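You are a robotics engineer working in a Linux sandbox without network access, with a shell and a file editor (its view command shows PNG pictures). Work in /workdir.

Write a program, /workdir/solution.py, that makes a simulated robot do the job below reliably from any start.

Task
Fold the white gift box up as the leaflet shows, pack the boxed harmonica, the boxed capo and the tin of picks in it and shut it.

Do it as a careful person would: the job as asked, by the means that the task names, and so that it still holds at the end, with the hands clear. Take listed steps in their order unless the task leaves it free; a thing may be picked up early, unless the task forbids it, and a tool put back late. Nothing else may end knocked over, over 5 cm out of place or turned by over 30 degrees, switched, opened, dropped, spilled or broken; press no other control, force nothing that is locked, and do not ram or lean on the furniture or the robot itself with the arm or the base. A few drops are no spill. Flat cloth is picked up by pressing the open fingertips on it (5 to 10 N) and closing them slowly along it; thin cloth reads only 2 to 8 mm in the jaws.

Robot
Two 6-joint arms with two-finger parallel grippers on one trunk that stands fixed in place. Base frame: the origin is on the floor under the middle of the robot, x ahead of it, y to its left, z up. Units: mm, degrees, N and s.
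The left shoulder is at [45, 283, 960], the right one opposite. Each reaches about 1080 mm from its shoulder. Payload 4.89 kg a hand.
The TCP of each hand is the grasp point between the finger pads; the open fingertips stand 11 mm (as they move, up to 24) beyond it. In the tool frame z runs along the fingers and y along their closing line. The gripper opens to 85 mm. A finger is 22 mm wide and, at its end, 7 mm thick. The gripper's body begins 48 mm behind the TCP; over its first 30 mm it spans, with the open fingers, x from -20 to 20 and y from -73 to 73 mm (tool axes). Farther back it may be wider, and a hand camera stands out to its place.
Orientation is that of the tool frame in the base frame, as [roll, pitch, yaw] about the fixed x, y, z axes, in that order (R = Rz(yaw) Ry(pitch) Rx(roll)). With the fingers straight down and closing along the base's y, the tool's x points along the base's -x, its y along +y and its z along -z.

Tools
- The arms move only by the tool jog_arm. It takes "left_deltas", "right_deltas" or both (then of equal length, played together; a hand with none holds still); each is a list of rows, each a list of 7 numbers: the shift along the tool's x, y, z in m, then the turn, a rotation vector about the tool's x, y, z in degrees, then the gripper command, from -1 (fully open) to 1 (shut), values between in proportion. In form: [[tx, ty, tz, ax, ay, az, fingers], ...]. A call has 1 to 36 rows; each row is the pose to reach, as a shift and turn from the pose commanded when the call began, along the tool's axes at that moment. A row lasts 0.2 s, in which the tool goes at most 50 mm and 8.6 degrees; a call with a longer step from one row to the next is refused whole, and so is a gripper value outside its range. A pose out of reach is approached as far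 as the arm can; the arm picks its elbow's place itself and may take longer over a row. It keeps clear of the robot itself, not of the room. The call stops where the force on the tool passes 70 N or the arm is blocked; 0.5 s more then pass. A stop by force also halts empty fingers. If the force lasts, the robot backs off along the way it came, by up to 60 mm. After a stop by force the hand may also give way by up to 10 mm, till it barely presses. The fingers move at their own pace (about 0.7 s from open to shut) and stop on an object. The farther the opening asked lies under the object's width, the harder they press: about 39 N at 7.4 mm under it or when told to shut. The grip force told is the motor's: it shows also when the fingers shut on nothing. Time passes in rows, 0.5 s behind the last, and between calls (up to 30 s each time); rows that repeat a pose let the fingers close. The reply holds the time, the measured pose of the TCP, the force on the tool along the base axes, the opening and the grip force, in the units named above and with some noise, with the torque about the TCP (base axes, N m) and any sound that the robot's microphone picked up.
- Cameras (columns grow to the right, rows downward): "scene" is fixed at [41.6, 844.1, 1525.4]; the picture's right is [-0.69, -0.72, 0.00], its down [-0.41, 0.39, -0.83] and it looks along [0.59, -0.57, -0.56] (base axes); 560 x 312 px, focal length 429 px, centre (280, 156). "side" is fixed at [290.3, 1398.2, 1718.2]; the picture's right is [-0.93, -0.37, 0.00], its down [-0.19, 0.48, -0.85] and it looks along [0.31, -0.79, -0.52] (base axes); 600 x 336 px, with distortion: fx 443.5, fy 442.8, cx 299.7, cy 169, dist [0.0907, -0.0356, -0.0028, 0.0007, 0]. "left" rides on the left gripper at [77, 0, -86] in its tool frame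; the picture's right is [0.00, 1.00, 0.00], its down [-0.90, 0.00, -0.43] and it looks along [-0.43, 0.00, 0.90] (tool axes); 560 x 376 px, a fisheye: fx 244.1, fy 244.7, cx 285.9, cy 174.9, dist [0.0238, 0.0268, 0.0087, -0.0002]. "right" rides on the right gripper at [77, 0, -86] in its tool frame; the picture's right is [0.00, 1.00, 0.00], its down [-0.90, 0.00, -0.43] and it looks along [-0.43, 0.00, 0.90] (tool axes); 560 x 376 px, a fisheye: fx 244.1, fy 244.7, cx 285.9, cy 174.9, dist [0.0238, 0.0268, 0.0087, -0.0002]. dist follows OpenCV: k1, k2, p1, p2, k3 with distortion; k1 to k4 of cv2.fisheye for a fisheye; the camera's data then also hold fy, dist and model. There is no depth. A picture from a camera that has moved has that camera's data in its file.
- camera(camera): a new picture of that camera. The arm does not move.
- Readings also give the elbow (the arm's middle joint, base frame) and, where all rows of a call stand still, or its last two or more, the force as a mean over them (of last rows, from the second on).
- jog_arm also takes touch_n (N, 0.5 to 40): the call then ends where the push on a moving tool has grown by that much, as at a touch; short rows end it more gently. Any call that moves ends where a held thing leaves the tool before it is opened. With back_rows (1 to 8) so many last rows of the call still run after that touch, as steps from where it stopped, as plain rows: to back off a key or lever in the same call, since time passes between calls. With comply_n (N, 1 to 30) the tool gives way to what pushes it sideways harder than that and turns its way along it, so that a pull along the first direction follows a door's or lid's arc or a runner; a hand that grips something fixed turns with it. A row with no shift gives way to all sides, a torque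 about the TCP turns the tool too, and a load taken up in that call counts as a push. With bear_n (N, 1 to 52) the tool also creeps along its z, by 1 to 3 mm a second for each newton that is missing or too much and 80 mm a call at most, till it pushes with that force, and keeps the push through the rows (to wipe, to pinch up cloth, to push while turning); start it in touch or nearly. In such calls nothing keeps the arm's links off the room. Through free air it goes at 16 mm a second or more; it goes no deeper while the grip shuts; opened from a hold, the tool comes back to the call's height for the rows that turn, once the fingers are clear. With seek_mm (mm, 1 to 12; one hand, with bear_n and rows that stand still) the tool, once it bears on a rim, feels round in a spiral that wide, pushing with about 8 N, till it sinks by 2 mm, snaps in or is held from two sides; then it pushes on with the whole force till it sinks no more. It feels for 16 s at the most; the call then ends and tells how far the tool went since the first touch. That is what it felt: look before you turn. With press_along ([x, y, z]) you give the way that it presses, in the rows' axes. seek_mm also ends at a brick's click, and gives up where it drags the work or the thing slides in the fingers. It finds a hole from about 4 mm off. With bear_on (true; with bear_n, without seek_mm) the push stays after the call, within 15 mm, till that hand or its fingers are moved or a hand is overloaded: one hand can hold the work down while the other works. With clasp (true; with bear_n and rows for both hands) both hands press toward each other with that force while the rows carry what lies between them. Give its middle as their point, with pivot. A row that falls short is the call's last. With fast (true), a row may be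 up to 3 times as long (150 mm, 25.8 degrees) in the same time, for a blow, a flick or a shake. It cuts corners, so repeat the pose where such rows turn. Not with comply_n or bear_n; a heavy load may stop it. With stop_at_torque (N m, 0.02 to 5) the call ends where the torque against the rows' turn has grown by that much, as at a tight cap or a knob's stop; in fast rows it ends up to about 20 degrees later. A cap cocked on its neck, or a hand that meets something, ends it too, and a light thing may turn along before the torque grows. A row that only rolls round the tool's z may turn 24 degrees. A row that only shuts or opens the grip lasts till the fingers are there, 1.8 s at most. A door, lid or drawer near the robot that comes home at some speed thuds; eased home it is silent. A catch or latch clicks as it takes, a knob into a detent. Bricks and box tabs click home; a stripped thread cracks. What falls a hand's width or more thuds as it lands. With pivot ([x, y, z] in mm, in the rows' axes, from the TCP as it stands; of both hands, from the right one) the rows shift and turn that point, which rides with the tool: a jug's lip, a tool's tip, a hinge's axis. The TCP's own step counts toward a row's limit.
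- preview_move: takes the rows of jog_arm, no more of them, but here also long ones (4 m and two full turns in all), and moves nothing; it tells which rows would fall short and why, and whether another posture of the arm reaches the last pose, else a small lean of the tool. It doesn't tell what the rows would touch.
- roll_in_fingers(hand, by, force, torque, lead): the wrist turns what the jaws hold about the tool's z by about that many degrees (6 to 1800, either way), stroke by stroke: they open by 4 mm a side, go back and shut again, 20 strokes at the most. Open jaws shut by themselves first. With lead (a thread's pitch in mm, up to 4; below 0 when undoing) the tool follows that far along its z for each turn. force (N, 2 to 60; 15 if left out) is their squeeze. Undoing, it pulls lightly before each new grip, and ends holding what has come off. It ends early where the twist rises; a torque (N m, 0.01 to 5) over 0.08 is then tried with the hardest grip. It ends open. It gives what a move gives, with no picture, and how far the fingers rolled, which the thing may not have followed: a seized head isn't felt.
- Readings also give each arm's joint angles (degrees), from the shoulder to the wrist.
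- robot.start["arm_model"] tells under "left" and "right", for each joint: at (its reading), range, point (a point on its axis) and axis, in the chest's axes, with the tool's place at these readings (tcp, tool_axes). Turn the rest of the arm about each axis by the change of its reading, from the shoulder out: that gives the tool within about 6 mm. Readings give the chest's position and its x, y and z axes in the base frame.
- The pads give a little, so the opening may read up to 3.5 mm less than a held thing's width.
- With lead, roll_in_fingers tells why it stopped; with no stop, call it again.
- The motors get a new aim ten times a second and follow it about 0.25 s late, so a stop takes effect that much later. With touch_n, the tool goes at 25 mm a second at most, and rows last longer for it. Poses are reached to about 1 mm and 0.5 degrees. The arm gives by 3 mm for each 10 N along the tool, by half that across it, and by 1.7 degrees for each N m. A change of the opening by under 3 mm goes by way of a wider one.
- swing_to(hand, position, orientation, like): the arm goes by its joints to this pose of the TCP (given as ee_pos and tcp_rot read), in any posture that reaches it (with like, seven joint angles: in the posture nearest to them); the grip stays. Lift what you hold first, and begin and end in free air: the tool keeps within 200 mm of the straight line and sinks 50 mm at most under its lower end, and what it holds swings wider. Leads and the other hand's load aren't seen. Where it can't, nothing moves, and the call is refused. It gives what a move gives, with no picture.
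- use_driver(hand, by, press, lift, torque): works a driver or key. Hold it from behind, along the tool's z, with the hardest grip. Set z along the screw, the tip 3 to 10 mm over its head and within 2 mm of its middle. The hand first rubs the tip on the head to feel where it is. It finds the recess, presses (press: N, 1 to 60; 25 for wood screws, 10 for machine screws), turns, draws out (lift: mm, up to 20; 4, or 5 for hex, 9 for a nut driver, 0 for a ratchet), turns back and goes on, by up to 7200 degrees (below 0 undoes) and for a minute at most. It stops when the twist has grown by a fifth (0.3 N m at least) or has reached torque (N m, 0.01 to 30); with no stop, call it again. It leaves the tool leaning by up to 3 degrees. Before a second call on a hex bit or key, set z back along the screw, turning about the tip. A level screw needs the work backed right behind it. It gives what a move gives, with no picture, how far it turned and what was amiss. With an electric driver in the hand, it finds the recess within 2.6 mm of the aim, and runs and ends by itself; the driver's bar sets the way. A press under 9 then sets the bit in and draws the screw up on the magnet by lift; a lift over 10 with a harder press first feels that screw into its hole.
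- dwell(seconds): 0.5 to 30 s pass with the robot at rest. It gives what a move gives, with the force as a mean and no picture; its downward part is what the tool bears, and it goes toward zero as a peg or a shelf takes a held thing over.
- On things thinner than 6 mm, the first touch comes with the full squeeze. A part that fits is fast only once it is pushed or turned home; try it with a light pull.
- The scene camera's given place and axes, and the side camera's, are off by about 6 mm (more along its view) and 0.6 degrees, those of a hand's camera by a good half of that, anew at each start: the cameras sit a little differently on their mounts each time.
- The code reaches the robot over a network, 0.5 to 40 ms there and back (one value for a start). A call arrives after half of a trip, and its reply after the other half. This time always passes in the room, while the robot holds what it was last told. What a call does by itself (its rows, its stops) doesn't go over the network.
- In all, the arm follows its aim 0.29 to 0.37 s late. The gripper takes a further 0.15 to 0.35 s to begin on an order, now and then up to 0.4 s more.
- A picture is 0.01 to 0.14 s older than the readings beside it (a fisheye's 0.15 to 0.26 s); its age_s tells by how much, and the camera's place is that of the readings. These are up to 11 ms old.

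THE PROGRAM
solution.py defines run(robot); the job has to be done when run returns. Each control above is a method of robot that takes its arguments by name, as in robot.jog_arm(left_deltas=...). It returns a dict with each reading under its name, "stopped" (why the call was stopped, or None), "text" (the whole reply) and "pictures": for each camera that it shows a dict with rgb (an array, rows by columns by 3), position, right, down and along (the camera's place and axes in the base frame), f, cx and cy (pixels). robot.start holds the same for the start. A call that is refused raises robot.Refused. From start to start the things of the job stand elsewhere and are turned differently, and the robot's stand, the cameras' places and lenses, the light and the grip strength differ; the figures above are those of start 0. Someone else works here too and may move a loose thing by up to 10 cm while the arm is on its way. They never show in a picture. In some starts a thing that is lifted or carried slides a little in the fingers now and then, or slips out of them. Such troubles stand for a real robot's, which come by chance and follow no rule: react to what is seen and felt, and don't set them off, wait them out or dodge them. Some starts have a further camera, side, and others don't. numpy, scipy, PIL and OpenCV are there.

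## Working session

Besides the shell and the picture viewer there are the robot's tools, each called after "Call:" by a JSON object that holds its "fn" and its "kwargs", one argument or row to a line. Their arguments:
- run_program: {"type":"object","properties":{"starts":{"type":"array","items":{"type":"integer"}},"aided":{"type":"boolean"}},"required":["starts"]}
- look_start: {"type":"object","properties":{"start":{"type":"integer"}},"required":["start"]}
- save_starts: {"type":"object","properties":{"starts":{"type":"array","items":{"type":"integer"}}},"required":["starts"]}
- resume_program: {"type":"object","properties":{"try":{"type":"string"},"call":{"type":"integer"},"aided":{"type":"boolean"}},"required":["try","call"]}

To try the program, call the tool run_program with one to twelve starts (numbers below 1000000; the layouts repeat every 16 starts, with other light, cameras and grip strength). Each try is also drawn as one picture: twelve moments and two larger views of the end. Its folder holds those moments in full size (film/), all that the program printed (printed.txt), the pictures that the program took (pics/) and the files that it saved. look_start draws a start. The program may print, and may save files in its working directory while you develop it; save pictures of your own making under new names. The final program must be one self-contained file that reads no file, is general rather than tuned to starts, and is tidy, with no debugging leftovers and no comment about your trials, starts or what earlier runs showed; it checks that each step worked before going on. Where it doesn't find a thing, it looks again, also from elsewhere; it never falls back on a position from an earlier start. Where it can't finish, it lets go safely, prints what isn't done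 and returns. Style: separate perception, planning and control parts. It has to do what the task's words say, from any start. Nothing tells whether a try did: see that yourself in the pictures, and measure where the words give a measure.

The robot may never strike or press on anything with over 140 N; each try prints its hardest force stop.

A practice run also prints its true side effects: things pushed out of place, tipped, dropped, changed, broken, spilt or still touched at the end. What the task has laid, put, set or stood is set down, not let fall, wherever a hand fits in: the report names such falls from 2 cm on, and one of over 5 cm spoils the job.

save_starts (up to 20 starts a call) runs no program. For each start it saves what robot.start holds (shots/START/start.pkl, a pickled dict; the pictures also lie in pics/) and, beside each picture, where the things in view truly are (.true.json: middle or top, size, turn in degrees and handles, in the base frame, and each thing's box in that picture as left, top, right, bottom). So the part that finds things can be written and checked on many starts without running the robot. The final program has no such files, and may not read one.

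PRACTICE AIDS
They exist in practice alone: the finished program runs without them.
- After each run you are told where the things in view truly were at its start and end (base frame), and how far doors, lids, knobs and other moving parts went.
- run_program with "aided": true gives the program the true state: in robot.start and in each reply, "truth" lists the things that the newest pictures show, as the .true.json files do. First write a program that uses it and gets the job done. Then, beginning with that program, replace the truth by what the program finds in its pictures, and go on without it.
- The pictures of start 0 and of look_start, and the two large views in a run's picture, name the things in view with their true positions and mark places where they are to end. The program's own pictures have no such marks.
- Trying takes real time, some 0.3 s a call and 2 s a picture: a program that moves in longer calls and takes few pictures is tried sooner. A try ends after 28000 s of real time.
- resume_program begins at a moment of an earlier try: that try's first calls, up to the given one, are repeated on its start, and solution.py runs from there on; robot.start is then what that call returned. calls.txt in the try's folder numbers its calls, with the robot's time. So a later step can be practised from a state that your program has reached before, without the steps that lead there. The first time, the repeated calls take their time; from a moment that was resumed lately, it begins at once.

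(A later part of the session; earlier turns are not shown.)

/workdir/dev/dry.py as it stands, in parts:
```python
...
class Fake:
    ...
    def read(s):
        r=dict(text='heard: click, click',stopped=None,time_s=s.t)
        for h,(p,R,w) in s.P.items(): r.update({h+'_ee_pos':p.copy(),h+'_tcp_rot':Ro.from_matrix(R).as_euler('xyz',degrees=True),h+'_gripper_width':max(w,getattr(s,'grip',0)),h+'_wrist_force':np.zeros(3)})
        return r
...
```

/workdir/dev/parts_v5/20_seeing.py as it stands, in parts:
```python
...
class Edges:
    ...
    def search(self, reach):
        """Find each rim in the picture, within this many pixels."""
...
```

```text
truly, at the end (base frame, mm): white gift box middle [725.0, -81.0, 741.0], turned 0.0 degrees; boxed harmonica middle [697.0, -80.0, 753.0], turned -1.0 degrees; white gift box inside top [725.0, -79.0, 743.0], turned 0.0 degrees; boxed capo middle [750.0, -108.0, 752.0], turned 0.0 degrees; tin of picks middle [743.0, -36.0, 751.0], turned 0.0 degrees; white gift box wall top middle [725.0, -164.0, 795.0], turned to 79.1 degrees (shut 90.0, open 0.0); white gift box front wall middle [725.0, -167.0, 768.0], turned to 89.6 degrees (shut 90.0, open 0.0); white gift box inner wall middle [725.0, -160.0, 770.0], turned to 100.0 degrees (shut 90.0, open 0.0); white gift box left front ear middle [672.0, -164.0, 768.0], turned to 89.6 degrees (shut 90.0, open 0.0); white gift box lid flap middle [725.0, -156.0, 766.0], turned to 85.9 degrees (shut 90.0, open 0.0); white gift box right front ear middle [777.0, -164.0, 768.0], turned to 89.6 degrees (shut 90.0, open 0.0); white gift box lid middle [725.0, -74.0, 791.0], turned to 94.0 degrees (shut 90.0, open 0.0); white gift box left lid wing middle [650.0, -77.0, 771.0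], turned to 95.0 degrees (shut 90.0, open 0.0); white gift box left side middle [643.0, -80.0, 768.0], turned to 89.6 degrees (shut 90.0, open 0.0); white gift box right lid wing middle [800.0, -77.0, 770.0], turned to 94.2 degrees (shut 90.0, open 0.0); white gift box right side middle [806.0, -81.0, 768.0], turned to 89.6 degrees (shut 90.0, open 0.0)
truly, parts that move: white gift box left side turns from 90 (shut) to 0 (open) degrees: -0 at the start, -0 to 148.7 on the way, 89.6 at the end; white gift box left front ear turns from 90 (shut) to 0 (open) degrees: -0 at the start, -36.3 to 154.8 on the way, 89.6 at the end; white gift box left back ear turns from 90 (shut) to 0 (open) degrees: 0 at the start, -36.3 to 155.6 on the way, 89.5 at the end; white gift box front wall turns from 90 (shut) to 0 (open) degrees: -0 at the start, -0.1 to 90.5 on the way, 89.6 at the end; white gift box wall top turns from 90 (shut) to 0 (open) degrees: -0 at the start, -0 to 81.2 on the way, 79.1 at the end; white gift box inner wall turns from 90 (shut) to 0 (open) degrees: -0 at the start, -0 to 125.4 on the way, 100 at the end; white gift box back wall turns from 90 (shut) to 0 (open) degrees: -0 at the start, -0 to 90.5 on the way, 88.3 at the end; white gift box left lid wing turns from 90 (shut) to 0 (open) degrees: 0 at the start, 0 to 167.2 on the way, 95 at the end
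The box is folded, packed and shut.

start 79: the program ran to its end; ended at 736 s after 285 calls; force stops 0; side effects: none; picture: runs/088_start79/film.png
truly, at the start (base frame, mm): white gift box middle [744.0, -63.0, 741.0], turned -24.0 degrees; boxed harmonica middle [667.0, 449.0, 750.0], turned 3.0 degrees; white gift box inside top [745.0, -61.0, 743.0], turned -24.0 degrees; boxed capo middle [636.0, -407.0, 749.0], turned 30.0 degrees; tin of picks middle [624.0, 325.0, 748.0], turned -91.0 degrees; white gift box inner wall middle [674.0, -220.0, 741.0], turned to -0.0 degrees (shut 90.0, open 0.0); white gift box wall top middle [686.0, -194.0, 741.0], turned to -0.0 degrees (shut 90.0, open 0.0); white gift box front wall middle [698.0, -166.0, 741.0], turned to -0.0 degrees (shut 90.0, open 0.0); white gift box left front ear middle [600.0, -121.0, 741.0], turned to -0.0 degrees (shut 90.0, open 0.0); white gift box right front ear middle [797.0, -210.0, 741.0], turned to -0.0 degrees (shut 90.0, open 0.0); white gift box left back ear middle [692.0, 84.0, 741.0], turned to 0.0 degrees (shut 90.0, open 0.0); white gift box left side middle [646.0, -19.0, 741.0], turned to -0.0 degrees (shut 90.0, open 0.0); white gift box left lid wing middle [747.0, 182.0, 741.0], turned to 0.0 degrees (shut 90.0, open 0.0); white gift box right side middle [843.0, -107.0, 741.0], turned to -0.0 degrees (shut 90.0, open 0.0); white gift box back wall middle [791.0, 40.0, 741.0], turned to -0.0 degrees (shut 90.0, open 0.0); white gift box lid middle [835.0, 139.0, 741.0], turned to 0.0 degrees (shut 90.0, open 0.0)
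truly, at the end (base frame, mm): white gift box middle [676.0, -102.0, 741.0], turned 0.0 degrees; boxed harmonica middle [648.0, -102.0, 753.0], turned -2.0 degrees; white gift box inside top [676.0, -100.0, 743.0], turned 0.0 degrees; boxed capo middle [701.0, -130.0, 752.0], turned 0.0 degrees; tin of picks middle [698.0, -56.0, 751.0], turned 180.0 degrees; white gift box wall top middle [675.0, -185.0, 795.0], turned to 78.3 degrees (shut 90.0, open 0.0); white gift box front wall middle [675.0, -189.0, 768.0], turned to 89.6 degrees (shut 90.0, open 0.0); white gift box inner wall middle [675.0, -181.0, 770.0], turned to 100.8 degrees (shut 90.0, open 0.0); white gift box lid flap middle [675.0, -177.0, 766.0], turned to 86.1 degrees (shut 90.0, open 0.0); white gift box right front ear middle [728.0, -186.0, 768.0], turned to 89.6 degrees (shut 90.0, open 0.0); white gift box left front ear middle [623.0, -185.0, 768.0], turned to 89.6 degrees (shut 90.0, open 0.0); white gift box lid middle [676.0, -95.0, 791.0], turned to 93.8 degrees (shut 90.0, open 0.0); white gift box right lid wing middle [750.0, -98.0, 771.0], turned to 97.0 degrees (shut 90.0, open 0.0); white gift box right side middle [757.0, -102.0, 768.0], turned to 89.6 degrees (shut 90.0, open 0.0); white gift box left lid wing middle [601.0, -97.0, 771.0], turned to 96.8 degrees (shut 90.0, open 0.0); white gift box left side middle [594.0, -101.0, 768.0], turned to 89.6 degrees (shut 90.0, open 0.0)
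truly, parts that move: white gift box inner wall turns from 90 (shut) to 0 (open) degrees: -0 at the start, -0 to 124.6 on the way, 100.8 at the end; white gift box wall top turns from 90 (shut) to 0 (open) degrees: -0 at the start, -0 to 80.3 on the way, 78.3 at the end; white gift box front wall turns from 90 (shut) to 0 (open) degrees: -0 at the start, -0.1 to 90.5 on the way, 89.6 at the end; white gift box left front ear turns from 90 (shut) to 0 (open) degrees: -0 at the start, -43.1 to 154.3 on the way, 89.6 at the end; white gift box right front ear turns from 90 (shut) to 0 (open) degrees: -0 at the start, -27 to 157.9 on the way, 89.6 at the end; white gift box left back ear turns from 90 (shut) to 0 (open) degrees: 0 at the start, -43 to 154.9 on the way, 89.5 at the end; white gift box left side turns from 90 (shut) to 0 (open) degrees: -0 at the start, -0 to 150.3 on the way, 89.6 at the end; white gift box left lid wing turns from 90 (shut) to 0 (open) degrees: 0 at the start, 0 to 170.1 on the way, 96.8 at the end
The box is folded, packed and shut.

start 80: the program ran to its end; ended at 725 s after 288 calls; force stops 0; side effects: none; picture: runs/088_start80/film.png
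truly, at the start (base frame, mm): white gift box middle [833.0, -120.0, 741.0], turned 37.0 degrees; boxed harmonica middle [766.0, 389.0, 750.0], turned 127.0 degrees; white gift box inside top [832.0, -118.0, 743.0], turned 37.0 degrees; boxed capo middle [803.0, -343.0, 749.0], turned -118.0 degrees; tin of picks middle [919.0, 384.0, 748.0], turned 149.0 degrees; white gift box left back ear middle [679.0, -95.0, 741.0], turned to 0.0 degrees (shut 90.0, open 0.0); white gift box left side middle [747.0, -185.0, 741.0], turned to -0.0 degrees (shut 90.0, open 0.0); white gift box lid flap middle [637.0, 139.0, 741.0], turned to -0.0 degrees (shut 90.0, open 0.0); white gift box left lid wing middle [620.0, 1.0, 741.0], turned to 0.0 degrees (shut 90.0, open 0.0); white gift box left front ear middle [815.0, -274.0, 741.0], turned to -0.0 degrees (shut 90.0, open 0.0); white gift box right lid wing middle [775.0, 119.0, 741.0], turned to 0.0 degrees (shut 90.0, open 0.0); white gift box back wall middle [765.0, -29.0, 741.0], turned to -0.0 degrees (shut 90.0, open 0.0); white gift box lid middle [700.0, 57.0, 741.0], turned to -0.0 degrees (shut 90.0, open 0.0); white gift box front wall middle [902.0, -210.0, 741.0], turned to -0.0 degrees (shut 90.0, open 0.0); white gift box wall top middle [920.0, -234.0, 741.0], turned to -0.0 degrees (shut 90.0, open 0.0); white gift box right back ear middle [851.0, 35.0, 741.0], turned to 0.0 degrees (shut 90.0, open 0.0)
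truly, at the end (base frame, mm): white gift box middle [776.0, -73.0, 741.0], turned -2.0 degrees; boxed harmonica middle [747.0, -71.0, 753.0], turned -3.0 degrees; white gift box inside top [776.0, -71.0, 743.0], turned -2.0 degrees; boxed capo middle [799.0, -103.0, 752.0], turned -1.0 degrees; tin of picks middle [797.0, -28.0, 751.0], turned 179.0 degrees; white gift box wall top middle [774.0, -156.0, 795.0], turned to 81.1 degrees (shut 90.0, open 0.0); white gift box left front ear middle [721.0, -155.0, 768.0], turned to 89.6 degrees (shut 90.0, open 0.0); white gift box front wall middle [774.0, -159.0, 768.0], turned to 89.5 degrees (shut 90.0, open 0.0); white gift box inner wall middle [774.0, -152.0, 769.0], turned to 98.0 degrees (shut 90.0, open 0.0); white gift box lid flap middle [774.0, -148.0, 766.0], turned to 86.2 degrees (shut 90.0, open 0.0); white gift box right front ear middle [826.0, -157.0, 768.0], turned to 89.6 degrees (shut 90.0, open 0.0); white gift box lid middle [776.0, -66.0, 791.0], turned to 93.7 degrees (shut 90.0, open 0.0); white gift box left lid wing middle [700.0, -67.0, 771.0], turned to 92.8 degrees (shut 90.0, open 0.0); white gift box left side middle [694.0, -71.0, 768.0], turned to 89.6 degrees (shut 90.0, open 0.0); white gift box right lid wing middle [852.0, -71.0, 771.0], turned to 92.1 degrees (shut 90.0, open 0.0); white gift box right side middle [858.0, -75.0, 768.0], turned to 89.6 degrees (shut 90.0, open 0.0)
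truly, parts that move: white gift box left back ear turns from 90 (shut) to 0 (open) degrees: 0 at the start, -45.4 to 158 on the way, 89.5 at the end; white gift box left side turns from 90 (shut) to 0 (open) degrees: -0 at the start, -0 to 150.9 on the way, 89.6 at the end; white gift box lid flap turns from 90 (shut) to 0 (open) degrees: -0 at the start, -0 to 129.7 on the way, 86.2 at the end; white gift box left lid wing turns from 90 (shut) to 0 (open) degrees: 0 at the start, -0.2 to 163.8 on the way, 92.8 at the end; white gift box left front ear turns from 90 (shut) to 0 (open) degrees: -0 at the start, -45.5 to 155.8 on the way, 89.6 at the end; white gift box right lid wing turns from 90 (shut) to 0 (open) degrees: 0 at the start, 0 to 162.7 on the way, 92.1 at the end; white gift box back wall turns from 90 (shut) to 0 (open) degrees: -0 at the start, -0 to 90.5 on the way, 88.4 at the end; white gift box lid turns from 90 (shut) to 0 (open) degrees: -0 at the start, -0.5 to 93.7 on the way, 93.7 at the end
The box is folded, packed and shut.

start 81: the program ran to its end; ended at 716 s after 286 calls; force stops 0; side effects: none; picture: runs/088_start81/film.png
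truly, at the start (base frame, mm): white gift box middle [846.0, -147.0, 741.0], turned 13.0 degrees; boxed harmonica middle [789.0, 303.0, 750.0], turned 168.0 degrees; white gift box inside top [846.0, -146.0, 743.0], turned 13.0 degrees; boxed capo middle [898.0, -417.0, 749.0], turned -103.0 degrees; tin of picks middle [912.0, 454.0, 748.0], turned -70.0 degrees; white gift box left front ear middle [766.0, -282.0, 741.0], turned to -0.0 degrees (shut 90.0, open 0.0); white gift box left side middle [741.0, -172.0, 741.0], turned to -0.0 degrees (shut 90.0, open 0.0); white gift box front wall middle [872.0, -258.0, 741.0], turned to -0.0 degrees (shut 90.0, open 0.0); white gift box wall top middle [879.0, -287.0, 741.0], turned to -0.0 degrees (shut 90.0, open 0.0); white gift box inner wall middle [885.0, -316.0, 741.0], turned to -0.0 degrees (shut 90.0, open 0.0); white gift box lid flap middle [772.0, 169.0, 741.0], turned to -0.0 degrees (shut 90.0, open 0.0); white gift box left back ear middle [715.0, -62.0, 741.0], turned to 0.0 degrees (shut 90.0, open 0.0); white gift box left lid wing middle [700.0, 49.0, 741.0], turned to 0.0 degrees (shut 90.0, open 0.0); white gift box back wall middle [820.0, -37.0, 741.0], turned to -0.0 degrees (shut 90.0, open 0.0); white gift box right front ear middle [977.0, -233.0, 741.0], turned to -0.0 degrees (shut 90.0, open 0.0); white gift box lid middle [796.0, 68.0, 741.0], turned to -0.0 degrees (shut 90.0, open 0.0)
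truly, at the end (base frame, mm): white gift box middle [824.0, -76.0, 741.0], turned -1.0 degrees; boxed harmonica middle [796.0, -78.0, 753.0], turned 178.0 degrees; white gift box inside top [824.0, -75.0, 743.0], turned -1.0 degrees; boxed capo middle [849.0, -102.0, 752.0], turned 0.0 degrees; tin of picks middle [843.0, -31.0, 751.0], turned 179.0 degrees; white gift box wall top middle [823.0, -160.0, 795.0], turned to 79.1 degrees (shut 90.0, open 0.0); white gift box front wall middle [823.0, -163.0, 768.0], turned to 89.6 degrees (shut 90.0, open 0.0); white gift box inner wall middle [823.0, -156.0, 770.0], turned to 100.0 degrees (shut 90.0, open 0.0); white gift box lid flap middle [823.0, -152.0, 766.0], turned to 86.8 degrees (shut 90.0, open 0.0); white gift box right front ear middle [875.0, -160.0, 768.0], turned to 89.6 degrees (shut 90.0, open 0.0); white gift box left side middle [742.0, -75.0, 768.0], turned to 89.5 degrees (shut 90.0, open 0.0); white gift box left lid wing middle [748.0, -72.0, 770.0], turned to 94.3 degrees (shut 90.0, open 0.0); white gift box lid middle [824.0, -70.0, 791.0], turned to 93.2 degrees (shut 90.0, open 0.0); white gift box left back ear middle [772.0, 8.0, 768.0], turned to 89.6 degrees (shut 90.0, open 0.0); white gift box right lid wing middle [899.0, -74.0, 771.0], turned to 94.6 degrees (shut 90.0, open 0.0); white gift box right side middle [905.0, -77.0, 768.0], turned to 89.5 degrees (shut 90.0, open 0.0)
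truly, parts that move: white gift box left front ear turns from 90 (shut) to 0 (open) degrees: -0 at the start, -36.2 to 155.3 on the way, 89.6 at the end; white gift box left side turns from 90 (shut) to 0 (open) degrees: -0 at the start, -0 to 148.6 on the way, 89.5 at the end; white gift box front wall turns from 90 (shut) to 0 (open) degrees: -0 at the start, -0.1 to 90.6 on the way, 89.6 at the end; white gift box wall top turns from 90 (shut) to 0 (open) degrees: -0 at the start, -0 to 81 on the way, 79.1 at the end; white gift box inner wall turns from 90 (shut) to 0 (open) degrees: -0 at the start, -0 to 122.8 on the way, 100 at the end; white gift box lid flap turns from 90 (shut) to 0 (open) degrees: -0 at the start, -0 to 129.3 on the way, 86.8 at the end; white gift box left back ear turns from 90 (shut) to 0 (open) degrees: 0 at the start, -36.2 to 158 on the way, 89.6 at the end; white gift box left lid wing turns from 90 (shut) to 0 (open) degrees: 0 at the start, 0 to 165.9 on the way, 94.3 at the end
The box is folded, packed and shut.

start 82: the program ran to its end; ended at 730 s after 288 calls; force stops 0; side effects: none; picture: runs/088_start82/film.png
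truly, at the start (base frame, mm): white gift box middle [757.0, -132.0, 741.0], turned 5.0 degrees; boxed harmonica middle [740.0, 423.0, 750.0], turned -166.0 degrees; white gift box inside top [756.0, -130.0, 743.0], turned 5.0 degrees; boxed capo middle [777.0, -374.0, 749.0], turned 135.0 degrees; tin of picks middle [921.0, 388.0, 748.0], turned 145.0 degrees; white gift box left front ear middle [659.0, -254.0, 741.0], turned to -0.0 degrees (shut 90.0, open 0.0); white gift box left side middle [649.0, -142.0, 741.0], turned to 0.0 degrees (shut 90.0, open 0.0); white gift box left back ear middle [639.0, -30.0, 741.0], turned to 0.0 degrees (shut 90.0, open 0.0); white gift box front wall middle [767.0, -245.0, 741.0], turned to -0.0 degrees (shut 90.0, open 0.0); white gift box lid flap middle [727.0, 192.0, 741.0], turned to -0.0 degrees (shut 90.0, open 0.0); white gift box wall top middle [770.0, -274.0, 741.0], turned to -0.0 degrees (shut 90.0, open 0.0); white gift box inner wall middle [773.0, -304.0, 741.0], turned to -0.0 degrees (shut 90.0, open 0.0); white gift box left lid wing middle [639.0, 83.0, 741.0], turned to 0.0 degrees (shut 90.0, open 0.0); white gift box back wall middle [746.0, -19.0, 741.0], turned to -0.0 degrees (shut 90.0, open 0.0); white gift box lid middle [736.0, 89.0, 741.0], turned to 0.0 degrees (shut 90.0, open 0.0)
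truly, at the end (base frame, mm): white gift box middle [727.0, -90.0, 741.0], turned 0.0 degrees; boxed harmonica middle [699.0, -87.0, 753.0], turned -180.0 degrees; white gift box inside top [727.0, -88.0, 743.0], turned 0.0 degrees; boxed capo middle [755.0, -119.0, 752.0], turned 180.0 degrees; tin of picks middle [749.0, -37.0, 751.0], turned -180.0 degrees; white gift box wall top middle [727.0, -173.0, 795.0], turned to 78.9 degrees (shut 90.0, open 0.0); white gift box front wall middle [727.0, -177.0, 768.0], turned to 89.6 degrees (shut 90.0, open 0.0); white gift box inner wall middle [727.0, -169.0, 770.0], turned to 100.1 degrees (shut 90.0, open 0.0); white gift box left front ear middle [675.0, -173.0, 768.0], turned to 89.6 degrees (shut 90.0, open 0.0); white gift box lid flap middle [727.0, -165.0, 766.0], turned to 85.4 degrees (shut 90.0, open 0.0); white gift box right front ear middle [779.0, -173.0, 768.0], turned to 89.6 degrees (shut 90.0, open 0.0); white gift box lid middle [727.0, -83.0, 791.0], turned to 94.5 degrees (shut 90.0, open 0.0); white gift box left lid wing middle [652.0, -85.0, 771.0], turned to 95.1 degrees (shut 90.0, open 0.0); white gift box left side middle [646.0, -90.0, 768.0], turned to 89.7 degrees (shut 90.0, open 0.0); white gift box right lid wing middle [803.0, -86.0, 770.0], turned to 94.6 degrees (shut 90.0, open 0.0); white gift box right side middle [809.0, -90.0, 768.0], turned to 89.7 degrees (shut 90.0, open 0.0)
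truly, parts that move: white gift box left front ear turns from 90 (shut) to 0 (open) degrees: -0 at the start, -46.9 to 158.1 on the way, 89.6 at the end; white gift box left side turns from 90 (shut) to 0 (open) degrees: 0 at the start, 0 to 151.3 on the way, 89.7 at the end; white gift box left back ear turns from 90 (shut) to 0 (open) degrees: 0 at the start, -46.8 to 154.6 on the way, 89.5 at the end; white gift box front wall turns from 90 (shut) to 0 (open) degrees: -0 at the start, -0.1 to 90.5 on the way, 89.6 at the end; white gift box lid flap turns from 90 (shut) to 0 (open) degrees: -0 at the start, -0 to 128.2 on the way, 85.4 at the end; white gift box wall top turns from 90 (shut) to 0 (open) degrees: -0 at the start, -0 to 80.9 on the way, 78.9 at the end; white gift box inner wall turns from 90 (shut) to 0 (open) degrees: -0 at the start, -0 to 124.8 on the way, 100.1 at the end; white gift box left lid wing turns from 90 (shut) to 0 (open) degrees: 0 at the start, 0 to 167.3 on the way, 95.1 at the end
The box is folded, packed and shut.

start 83: the program ran to its end; ended at 723 s after 285 calls; force stops 0; side effects: none; picture: runs/088_start83/film.png
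truly, at the start (base frame, mm): white gift box middle [755.0, -102.0, 741.0], turned 2.0 degrees; boxed harmonica middle [786.0, 318.0, 750.0], turned -90.0 degrees; white gift box inside top [755.0, -100.0, 743.0], turned 2.0 degrees; boxed capo middle [643.0, -340.0, 749.0], turned 12.0 degrees; tin of picks middle [680.0, 300.0, 748.0], turned 13.0 degrees; white gift box lid flap middle [746.0, 223.0, 741.0], turned to -0.0 degrees (shut 90.0, open 0.0); white gift box lid middle [749.0, 119.0, 741.0], turned to 0.0 degrees (shut 90.0, open 0.0); white gift box left lid wing middle [651.0, 120.0, 741.0], turned to 0.0 degrees (shut 90.0, open 0.0); white gift box right lid wing middle [846.0, 125.0, 741.0], turned to 0.0 degrees (shut 90.0, open 0.0); white gift box left front ear middle [650.0, -217.0, 741.0], turned to -0.0 degrees (shut 90.0, open 0.0); white gift box left side middle [647.0, -105.0, 741.0], turned to -0.0 degrees (shut 90.0, open 0.0); white gift box back wall middle [752.0, 11.0, 741.0], turned to -0.0 degrees (shut 90.0, open 0.0); white gift box left back ear middle [644.0, 8.0, 741.0], turned to 0.0 degrees (shut 90.0, open 0.0); white gift box right back ear middle [860.0, 14.0, 741.0], turned to 0.0 degrees (shut 90.0, open 0.0); white gift box wall top middle [759.0, -245.0, 741.0], turned to -0.0 degrees (shut 90.0, open 0.0); white gift box front wall middle [758.0, -215.0, 741.0], turned to -0.0 degrees (shut 90.0, open 0.0)
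truly, at the end (base frame, mm): white gift box middle [673.0, -54.0, 741.0], turned -1.0 degrees; boxed harmonica middle [646.0, -56.0, 753.0], turned 179.0 degrees; white gift box inside top [673.0, -52.0, 743.0], turned -1.0 degrees; boxed capo middle [699.0, -80.0, 752.0], turned 0.0 degrees; tin of picks middle [694.0, -10.0, 751.0], turned -91.0 degrees; white gift box wall top middle [672.0, -137.0, 795.0], turned to 78.3 degrees (shut 90.0, open 0.0); white gift box front wall middle [672.0, -141.0, 768.0], turned to 89.6 degrees (shut 90.0, open 0.0); white gift box inner wall middle [672.0, -134.0, 770.0], turned to 100.8 degrees (shut 90.0, open 0.0); white gift box lid flap middle [673.0, -130.0, 768.0], turned to 87.3 degrees (shut 90.0, open 0.0); white gift box right front ear middle [725.0, -138.0, 768.0], turned to 89.6 degrees (shut 90.0, open 0.0); white gift box left front ear middle [620.0, -137.0, 768.0], turned to 89.6 degrees (shut 90.0, open 0.0); white gift box lid middle [673.0, -48.0, 792.0], turned to 92.7 degrees (shut 90.0, open 0.0); white gift box right lid wing middle [749.0, -51.0, 772.0], turned to 95.0 degrees (shut 90.0, open 0.0); white gift box left lid wing middle [598.0, -50.0, 772.0], turned to 95.5 degrees (shut 90.0, open 0.0); white gift box right side middle [755.0, -55.0, 768.0], turned to 89.5 degrees (shut 90.0, open 0.0); white gift box left side middle [592.0, -53.0, 768.0], turned to 89.5 degrees (shut 90.0, open 0.0)
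truly, parts that move: white gift box lid flap turns from 90 (shut) to 0 (open) degrees: -0 at the start, -0 to 126.7 on the way, 87.3 at the end; white gift box lid turns from 90 (shut) to 0 (open) degrees: 0 at the start, -0.5 to 92.7 on the way, 92.7 at the end; white gift box left lid wing turns from 90 (shut) to 0 (open) degrees: 0 at the start, 0 to 168 on the way, 95.5 at the end; white gift box right lid wing turns from 90 (shut) to 0 (open) degrees: 0 at the start, 0 to 167.2 on the way, 95 at the end; white gift box left front ear turns from 90 (shut) to 0 (open) degrees: -0 at the start, -28.6 to 158.8 on the way, 89.6 at the end; white gift box left side turns from 90 (shut) to 0 (open) degrees: -0 at the start, -0 to 146.9 on the way, 89.5 at the end; white gift box back wall turns from 90 (shut) to 0 (open) degrees: -0 at the start, -0 to 90.5 on the way, 88.9 at the end; white gift box left back ear turns from 90 (shut) to 0 (open) degrees: 0 at the start, -28.5 to 157.1 on the way, 89.5 at the end
The box is folded, packed and shut.

start 84: the program ran to its end; ended at 700 s after 268 calls; force stops 0; side effects: none; picture: runs/088_start84/film.png
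truly, at the start (base frame, mm): white gift box middle [801.0, -156.0, 741.0], turned -7.0 degrees; boxed harmonica middle [715.0, 382.0, 750.0], turned 169.0 degrees; white gift box inside top [801.0, -154.0, 743.0], turned -7.0 degrees; boxed capo middle [801.0, -462.0, 749.0], turned 113.0 degrees; tin of picks middle [926.0, 396.0, 748.0], turned 33.0 degrees; white gift box left front ear middle [680.0, -255.0, 741.0], turned to -0.0 degrees (shut 90.0, open 0.0); white gift box inner wall middle [781.0, -327.0, 741.0], turned to -0.0 degrees (shut 90.0, open 0.0); white gift box wall top middle [784.0, -298.0, 741.0], turned to -0.0 degrees (shut 90.0, open 0.0); white gift box left side middle [693.0, -143.0, 741.0], turned to -0.0 degrees (shut 90.0, open 0.0); white gift box front wall middle [787.0, -269.0, 741.0], turned to -0.0 degrees (shut 90.0, open 0.0); white gift box left lid wing middle [730.0, 79.0, 741.0], turned to 0.0 degrees (shut 90.0, open 0.0); white gift box left back ear middle [707.0, -32.0, 741.0], turned to 0.0 degrees (shut 90.0, open 0.0); white gift box right front ear middle [895.0, -280.0, 741.0], turned to -0.0 degrees (shut 90.0, open 0.0)
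truly, at the end (base frame, mm): white gift box middle [773.0, -79.0, 741.0], turned 0.0 degrees; boxed harmonica middle [746.0, -78.0, 753.0], turned 178.0 degrees; white gift box inside top [773.0, -78.0, 743.0], turned 0.0 degrees; boxed capo middle [799.0, -108.0, 752.0], turned 180.0 degrees; tin of picks middle [793.0, -33.0, 751.0], turned -90.0 degrees; white gift box wall top middle [773.0, -163.0, 795.0], turned to 80.5 degrees (shut 90.0, open 0.0); white gift box left front ear middle [721.0, -163.0, 768.0], turned to 89.6 degrees (shut 90.0, open 0.0); white gift box front wall middle [773.0, -166.0, 768.0], turned to 89.6 degrees (shut 90.0, open 0.0); white gift box inner wall middle [773.0, -159.0, 769.0], turned to 99.0 degrees (shut 90.0, open 0.0); white gift box lid flap middle [773.0, -155.0, 768.0], turned to 86.5 degrees (shut 90.0, open 0.0); white gift box right front ear middle [825.0, -163.0, 768.0], turned to 89.6 degrees (shut 90.0, open 0.0); white gift box lid middle [773.0, -73.0, 792.0], turned to 93.1 degrees (shut 90.0, open 0.0); white gift box left lid wing middle [698.0, -76.0, 771.0], turned to 94.3 degrees (shut 90.0, open 0.0); white gift box left side middle [691.0, -79.0, 768.0], turned to 89.5 degrees (shut 90.0, open 0.0); white gift box right lid wing middle [848.0, -76.0, 771.0], turned to 95.0 degrees (shut 90.0, open 0.0); white gift box right side middle [855.0, -80.0, 768.0], turned to 89.5 degrees (shut 90.0, open 0.0)
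truly, parts that move: white gift box left front ear turns from 90 (shut) to 0 (open) degrees: -0 at the start, -29.1 to 156.8 on the way, 89.6 at the end; white gift box inner wall turns from 90 (shut) to 0 (open) degrees: -0 at the start, -0 to 104.5 on the way, 99 at the end; white gift box wall top turns from 90 (shut) to 0 (open) degrees: -0 at the start, -0 to 88.2 on the way, 80.5 at the end; white gift box left side turns from 90 (shut) to 0 (open) degrees: -0 at the start, -0 to 147 on the way, 89.5 at the end; white gift box front wall turns from 90 (shut) to 0 (open) degrees: -0 at the start, -0.1 to 90.6 on the way, 89.6 at the end; white gift box left lid wing turns from 90 (shut) to 0 (open) degrees: 0 at the start, 0 to 165.9 on the way, 94.3 at the end; white gift box left back ear turns from 90 (shut) to 0 (open) degrees: 0 at the start, -29 to 155.7 on the way, 89.5 at the end; white gift box right front ear turns from 90 (shut) to 0 (open) degrees: -0 at the start, -27.9 to 156.2 on the way, 89.6 at the end
The box is folded, packed and shut.
```

```bash
cd /workdir && python3 dev/sum.py 088 2>&1 | cut -c1-250; ls runs/088_start77/pics | tail -20; tail -45 runs/088_start77/calls.txt | cut -c1-140
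```

```text
/workdir/runs/088_start63 no log
/workdir/runs/088_start66 no log
/workdir/runs/088_start75 no log
/workdir/runs/088_start76 no log
/workdir/runs/088_start77 no log
/workdir/runs/088_start78 no log
/workdir/runs/088_start79 no log
/workdir/runs/088_start80 no log
/workdir/runs/088_start81 no log
/workdir/runs/088_start82 no log
/workdir/runs/088_start83 no log
/workdir/runs/088_start84 no log
257_right.json
257_right.png
259_right.json
259_right.png
261_right.json
261_right.png
271_left.json
271_left.png
272_right.json
272_right.png
273_right.json
273_right.png
275_left.json
275_left.png
276_right.json
276_right.png
308_left.json
308_left.png
309_right.json
309_right.png
229 576.6 s jog_arm
230 578.1 s jog_arm
231 580.9 s jog_arm
232 584.4 s jog_arm
233 585.9 s jog_arm
234 586.9 s jog_arm
235 588.9 s jog_arm
236 588.9 s camera
237 588.9 s camera
238 589.2 s camera
239 590.7 s jog_arm
240 590.7 s camera
241 590.7 s camera
242 593.3 s jog_arm
243 595.2 s jog_arm
244 596.2 s jog_arm
245 600.2 s jog_arm
246 606.5 s jog_arm
247 611.7 s jog_arm
248 642.2 s dwell
249 645.8 s jog_arm
250 650.9 s jog_arm
251 654.8 s jog_arm
252 656.0 s jog_arm
253 661.4 s jog_arm
254 662.9 s jog_arm
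255 665.3 s jog_arm
256 666.7 s jog_arm
257 668.2 s jog_arm
258 669.6 s jog_arm
259 671.8 s jog_arm
260 672.8 s jog_arm
261 673.7 s jog_arm
262 675.1 s jog_arm
263 676.3 s jog_arm
264 678.0 s jog_arm
265 680.6 s jog_arm
266 682.2 s jog_arm
267 684.7 s jog_arm
268 688.3 s jog_arm
269 694.1 s jog_arm
270 694.1 s camera
271 694.1 s camera
272 696.0 s jog_arm
273 697.7 s jog_arm
```

```bash
cd /workdir && python3 - <<'E'
import glob,re
from PIL import Image, ImageDraw
rows=[]
W,H=280,200
ds=sorted(glob.glob('runs/088_start*'))
im=Image.new('RGB',(W*6,H*4))
for i,d in enumerate(ds):
    ps=sorted(glob.glob(d+'/pics/*_right.png'))
    n=[int(re.search(r'(\d+)_right',p)[1]) for p in ps]
    # last picture before the final long gap = before shutting
    k=max(j for j in range(len(n)-1) if n[j+1]-n[j]>20)
    for c,p in enumerate((ps[k],ps[-1])):
        t=Image.open(p).convert('RGB').crop((140,60,420,260))
        ImageDraw.Draw(t).text((3,3),d[-2:]+' '+p[-13:],fill=(255,255,0))
        im.paste(t,((i%3*2+c)*W,i//3*H))
im.save('dev/packed_088.png')
E
```

```text
(no output)
```

View /workdir/dev/packed_088.png

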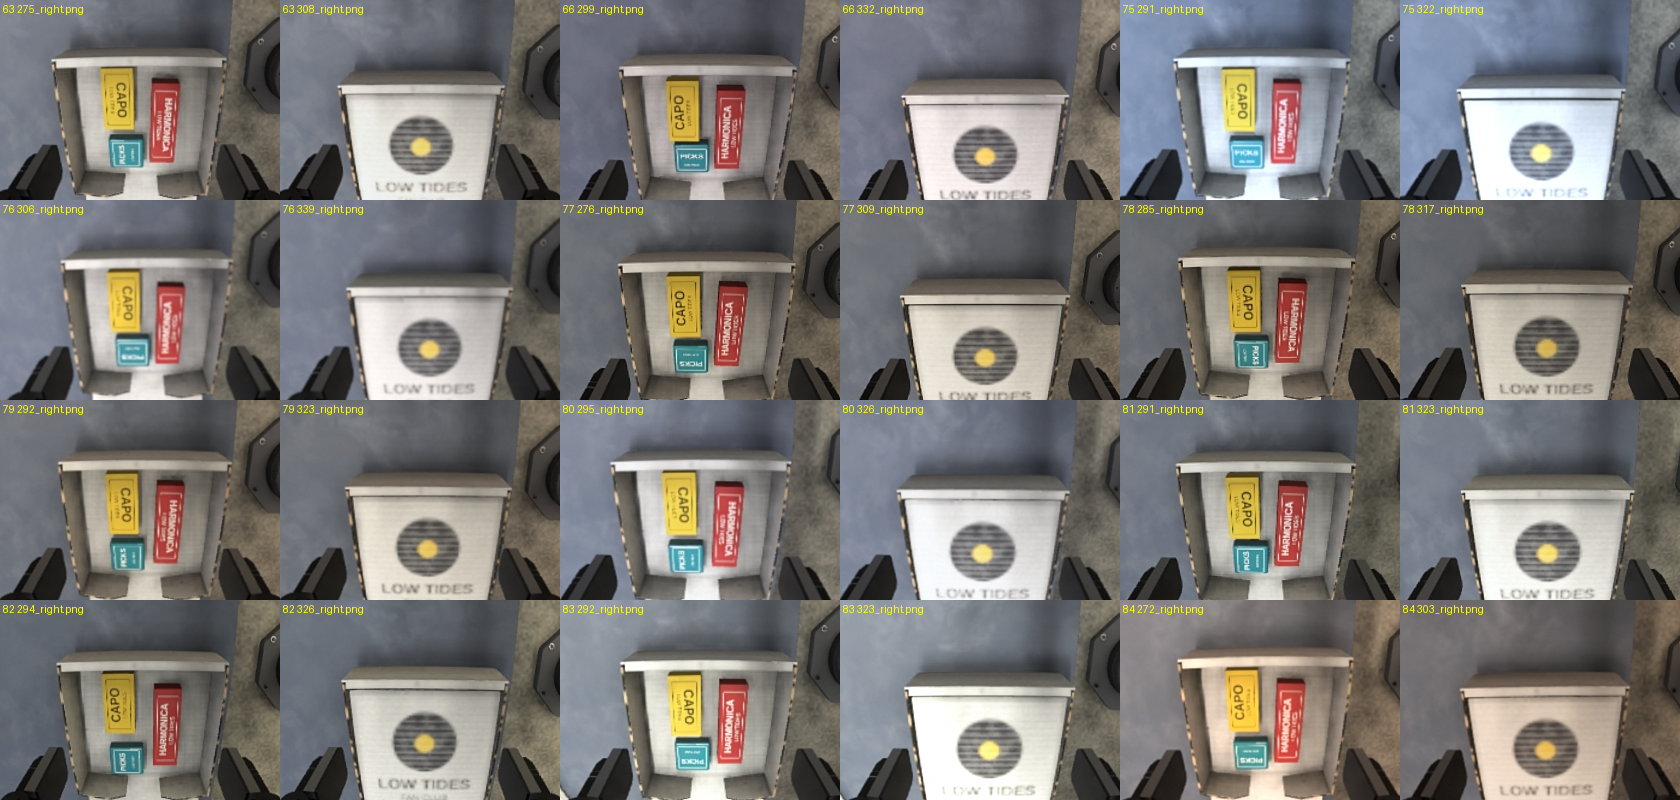

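```bash
cd /workdir && cat dev/parts/70_shutting.py; grep -nE "#" solution.py | grep -v "^[0-9]*:# ---" | cut -c1-170; grep -nE "print\(|open\(|truth|pickle|start [0-9]|debug|TODO" solution.py; cmp solution.py dev/final_v5.py && echo same
```

```text
# ---------------------------------------------------------------------------- the job: shutting

SHUT = {"back wall": 89, "lid": 92, "flap": 88}


def push_lid(bench, poses, seconds=0):
    """Push the lid from behind through these angles of back wall and lid, and ease it back."""
    axes = attitude(90, -45)
    path = [behind(bench.box.with_angles({"back wall": wall, "lid": lid}), "lid", 135 - lid / 3, axes) for wall, lid in poses]
    approach = [(path[0][0] + vec(0, y, z), axes) for y, z in ((80, 25), (50, 0))]
    bench.travel("left", *approach[0], 0)
    if bench.go("left", [*approach, *path], rest=3):
        bench.hands.wait(seconds)
    bench.go("left", [*path[:0:-2], path[0], *approach[::-1]])


def tuck_flap(bench):
    """The left hand braces the back wall and lowers the lid while the right one leads the flap in."""
    tip, axes, opening = straddling(bench.box, 45)
    bench.travel("left", tip + vec(0, 170, 25), axes, opening)
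    bench.go("left", [(tip + vec(0, y, z), axes) for y, z in ((150, 10), (110, 5), (60, 7), (30, 6), (10, 2), (0, 0))]
             + [straddling(bench.box, lid) for lid in (50, 55)], rest=2)
    bench.let_go()
    tucking = lengthwise("left", -50)

    def on_flap(lid, flap):
        """The finger's upper corner keeps its place on the flap, so as not to drag the lid down."""
        point, _, inside = bench.box.with_angles({"back wall": 90, "lid": lid, "flap": flap}).spot("flap", 31)
        return point - CARD / 2 * inside - FINGER * vec(0, cos(50), sin(50)), tucking

    bench.go("right", [(vec(0, -135, 90), lengthwise("right", 35)), (vec(0, -135, 100), attitude(0, 45)), (vec(0, -135, 100), tucking)])
    bench.go("left", [straddling(bench.box, lid) for lid in (60, 65)], rest=2)
    bench.go("right", [on_flap(65, flap) for flap in (30, 45, 60, 75, 90, 105, 114)], rest=2)
    tip = on_flap(72, 114)[0]
    stages = ((69, on_flap(69, 114)[0]), (73, tip), (78, tip), (83, tip - 4 * Y), (84, tip + vec(0, -30, 3)), (89, tip + vec(0, -45, 25)))
    for lid, tip in stages:
        bench.hands.move_together(bench.box.frame, {"left": [straddling(bench.box, lid)], "right": [(tip, tucking)]}, rest=3)
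        if is_blocked := bench.force("left")[2] > 14:
            break
    bench.go("right", [(vec(0, -115, tip[2]), tucking), (vec(0, -125, 110), tucking)], rest=1)
    return not is_blocked


def press_lid(bench):
    """Press the lid home near its front; the touch is too light to crush a flap that sits on the wall."""
    pressing = lengthwise("left", -25)
    bench.go("right", [(vec(0, -60, 115), pressing), (vec(0, -60, 85), pressing)])
    bench.touch_down("right", vec(0, -60, 54), pressing)
    bench.go("right", [(vec(0, -60, 115), pressing), (vec(0, -140, 130), pressing)])


def stays_shut(bench):
    """Take the left hand off the lid and look at the box from both ends."""
    tip, axes = bench.hands.pose("left", bench.box.frame)
    bench.go("left", [(tip + vec(0, y, z), axes) for y, z in ((10, 12), (60, 45), (150, 70), (210, 130))])
    bench.box = bench.box.with_angles(SHUT)
    bench.travel("left", vec(0, 240, 200), lengthwise("left"), FULL_OPENING)
    bench.travel("right", vec(0, -90, 160), lengthwise("right"), FULL_OPENING)
    return bench.glance(share=0.52) and bench.angle("back wall") + bench.angle("lid") > 175


def shut(bench):
    """Crease the lid, lower it with the wings and the flap inside, and see that it stays down."""
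    wall_top = vec(0, -84, 48)
    bench.look("left", 330, LID_RAISED)
    bench.hold("right", wall_top, 15, lean=35)
    walls = np.linspace(np.clip(bench.angle("back wall") - 9, 8, 25), 90, 6)
    push_lid(bench, [(wall, 0) for wall in walls] + [(90, lid) for lid in range(8, 49, 8)], 30)
    bench.box = bench.box.with_angles({"back wall": 45, "lid": 23})
    for _ in range(TRIES):
        if tuck_flap(bench):
            press_lid(bench)
        if stays_shut(bench):
            return
        bench.box = bench.box.with_angles({"back wall": 47, "lid": 45, "flap": 65})
        bench.look("right", -90, {"lid": (20, 70)})
        bench.hold("right", wall_top, 15, lean=35)
    raise Unfinished("the lid does not stay shut")


def withdraw(bench):
    """Set down anything that is held and take the hands up and away from the box."""
    hands = bench.hands
    bench.let_go()
    for hand, side in SIDE_OF.items():
        tip, axes = hands.pose(hand)
        if hands.opening[hand] == 0 and hands.width(hand) > 15:
            hands.move(hand, Frame(), [(vec(*tip[:2], bench.box.frame.z), axes)], touch_n=6)
            hands.stay(hand, 2, opening=min(hands.width(hand) + 12, FULL_OPENING))
        clear = vec(min(tip[0], 720), side * max(side * tip[1], 260), max(tip[2], 1020))
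        hands.move(hand, Frame(), [(vec(*tip[:2], max(tip[2], 950)), axes), (clear, axes)])


STEPS = (
    ("finding the things", survey),
    ("placing the blank", position_blank),
    ("the sides", fold_sides),
    ("the front ears", fold_front_ears),
    ("the front wall", lock_front),
    ("the back ears", fold_back_ears),
    ("the back wall", raise_back_wall),
    ("the wings and the flap", fold_wings_and_flap),
    ("packing", pack_items),
    ("shutting the lid", shut),
)


def run(robot):
    bench = Bench(robot)
    for index, (_, step) in enumerate(STEPS):
        try:
            step(bench)
        except (Unfinished, robot.Refused) as trouble:
            print(f"Stopped: {trouble}. Not done: {', '.join(name for name, _ in STEPS[index:])}.")
            break
    else:
        print("The box is folded, packed and shut.")
    withdraw(bench)
20:DOWN = np.diag([-1.0, 1.0, -1.0])  # fingers straight down, closing along y
89:MIDDLE = vec(0, 74, 0)  # of the flat blank
212:BLOOM = 0.6  # pixels by which white card looks wider than it is
213:GREY = 120  # the table's brightness in a balanced picture
338:        faces = np.vstack([rotations[:, :, 2] * np.sign(eyes[:, 2:]), np.zeros(3)])  # the last is the background
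627:                return off - np.clip(off.mean(), 0, 2)  # a patch looks smaller on white card
662:TIP = 24  # from the TCP to the end of the shut fingers
663:FINGER = 11  # half of a finger's width
664:PAD_GIVE = 0.9  # by which a fingertip sinks in at a light touch
666:EDGE_TO_MIDDLE = 95  # so that the near side and wing overhang the table and can be lifted from below
667:WORK_ROOM = ((30, -232, 386), (180, -150, 300))  # half width, front and back of what the fingers need
668:MOST_SHIFT = 130  # by which the box can be drawn back over the table that the flat blank took up
926:        self.bearing = {}  # the force with which a hand keeps pressing down
963:                is_harmless = "left the tool" in stopped and not carrying  # only card that slid off the fingers
1049:        self.drawn_back = 0  # how far the box has been slid from its work place
1264:SPLAY = -17  # the ears bend outward when their side is folded right over
1265:SAG = 6  # the back wall's crease gives under the weight of the box
1406:        if wide < 24 and before - wide < 2.5:  # the tabs rub on the floor
1633:        if look_again:  # an item that fell on the lid has tipped the box or bent the back wall down
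821:def footprint(sighting, beside, ahead):
842:    return [item for item, place in places.items() if in_the_way(footprint(place, 8, 8), start, end).any()]
860:        if (room(footprint(aside, 20, 8)).min() > 4 and not in_the_way(footprint(aside, 18, 18), start, end).any()
1791:            print(f"Stopped: {trouble}. Not done: {', '.join(name for name, _ in STEPS[index:])}.")
1794:        print("The box is folded, packed and shut.")
same
```

```bash
cd /workdir && for d in runs/088_start*; do echo -n "$d: "; awk '{n=$4; c=(n=="jog_arm")?"j":(n=="camera")?"c":(n=="dwell")?"D":"?"; s=s c} END{print s}' $d/calls.txt | python3 -c "
import sys,itertools
s=sys.stdin.read().strip()
print(' '.join(k+str(len(list(g))) for k,g in itertools.groupby(s[-135:])))"; done; cat runs/088_start77/printed.txt
```

```text
runs/088_start63: j4 c1 j2 D1 j2 c1 j13 D1 j2 c1 j15 c1 j3 c1 j1 c2 j2 c1 j1 c1 j9 c3 j2 c1 j1 c1 j9 c3 j1 c1 j1 c1 j8 c3 j1 c2 j6 D1 j21 c2 j2
runs/088_start66: j3 c1 j2 D1 j2 c1 j13 D1 j2 c1 j16 c1 j3 c1 j1 c2 j2 c1 j1 c1 j9 c3 j2 c1 j1 c1 j9 c3 j1 c1 j1 c1 j8 c3 j1 c2 j6 D1 j21 c2 j2
runs/088_start75: j4 c1 j2 D1 j2 c1 j13 D1 j2 c1 j16 c1 j3 c1 j1 c2 j2 c1 j1 c1 j9 c3 j2 c1 j1 c1 j9 c3 j1 c1 j1 c1 j8 c3 j1 c2 j6 D1 j20 c2 j2
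runs/088_start76: j3 c1 j2 D1 j2 c1 j13 D1 j2 c1 j16 c1 j3 c1 j1 c2 j2 c1 j1 c1 j9 c3 j2 c1 j1 c1 j9 c3 j1 c1 j1 c1 j8 c3 j1 c2 j6 D1 j21 c2 j2
runs/088_start77: j3 c1 j2 D1 j2 c1 j13 D1 j2 c1 j16 c1 j3 c1 j1 c2 j2 c1 j1 c1 j9 c3 j2 c1 j1 c1 j9 c3 j1 c1 j1 c1 j8 c3 j1 c2 j6 D1 j21 c2 j2
runs/088_start78: j3 c1 j2 D1 j2 c1 j13 D1 j2 c1 j15 c1 j3 c1 j1 c2 j2 c1 j1 c1 j9 c3 j2 c1 j1 c1 j11 c3 j1 c1 j1 c1 j8 c3 j1 c2 j6 D1 j20 c2 j2
runs/088_start79: j4 c1 j2 D1 j2 c1 j14 D1 j2 c1 j15 c1 j3 c1 j1 c2 j2 c1 j1 c1 j9 c3 j2 c1 j1 c1 j9 c3 j1 c1 j1 c1 j8 c3 j1 c2 j6 D1 j20 c2 j2
runs/088_start80: j4 c1 j2 D1 j2 c1 j14 D1 j2 c1 j15 c1 j3 c1 j1 c2 j2 c1 j1 c1 j9 c3 j2 c1 j1 c1 j9 c3 j1 c1 j1 c1 j8 c3 j1 c2 j6 D1 j20 c2 j2
runs/088_start81: j3 c1 j2 D1 j2 c1 j13 D1 j2 c1 j16 c1 j3 c1 j1 c2 j2 c1 j1 c1 j9 c3 j2 c1 j1 c1 j9 c3 j1 c1 j1 c1 j8 c3 j1 c2 j6 D1 j21 c2 j2
runs/088_start82: j4 c1 j2 D1 j2 c1 j13 D1 j2 c1 j16 c1 j3 c1 j1 c2 j2 c1 j1 c1 j9 c3 j2 c1 j1 c1 j9 c3 j1 c1 j1 c1 j8 c3 j1 c2 j6 D1 j20 c2 j2
runs/088_start83: j4 c1 j2 D1 j2 c1 j13 D1 j2 c1 j16 c1 j3 c1 j1 c2 j2 c1 j1 c1 j9 c3 j2 c1 j1 c1 j9 c3 j1 c1 j1 c1 j8 c3 j1 c2 j6 D1 j20 c2 j2
runs/088_start84: j4 c1 j2 D1 j2 c1 j13 D1 j2 c1 j16 c1 j3 c1 j1 c2 j2 c1 j1 c1 j9 c3 j2 c1 j1 c1 j9 c3 j1 c1 j1 c1 j8 c3 j1 c2 j6 D1 j20 c2 j2
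The box is folded, packed and shut.
```

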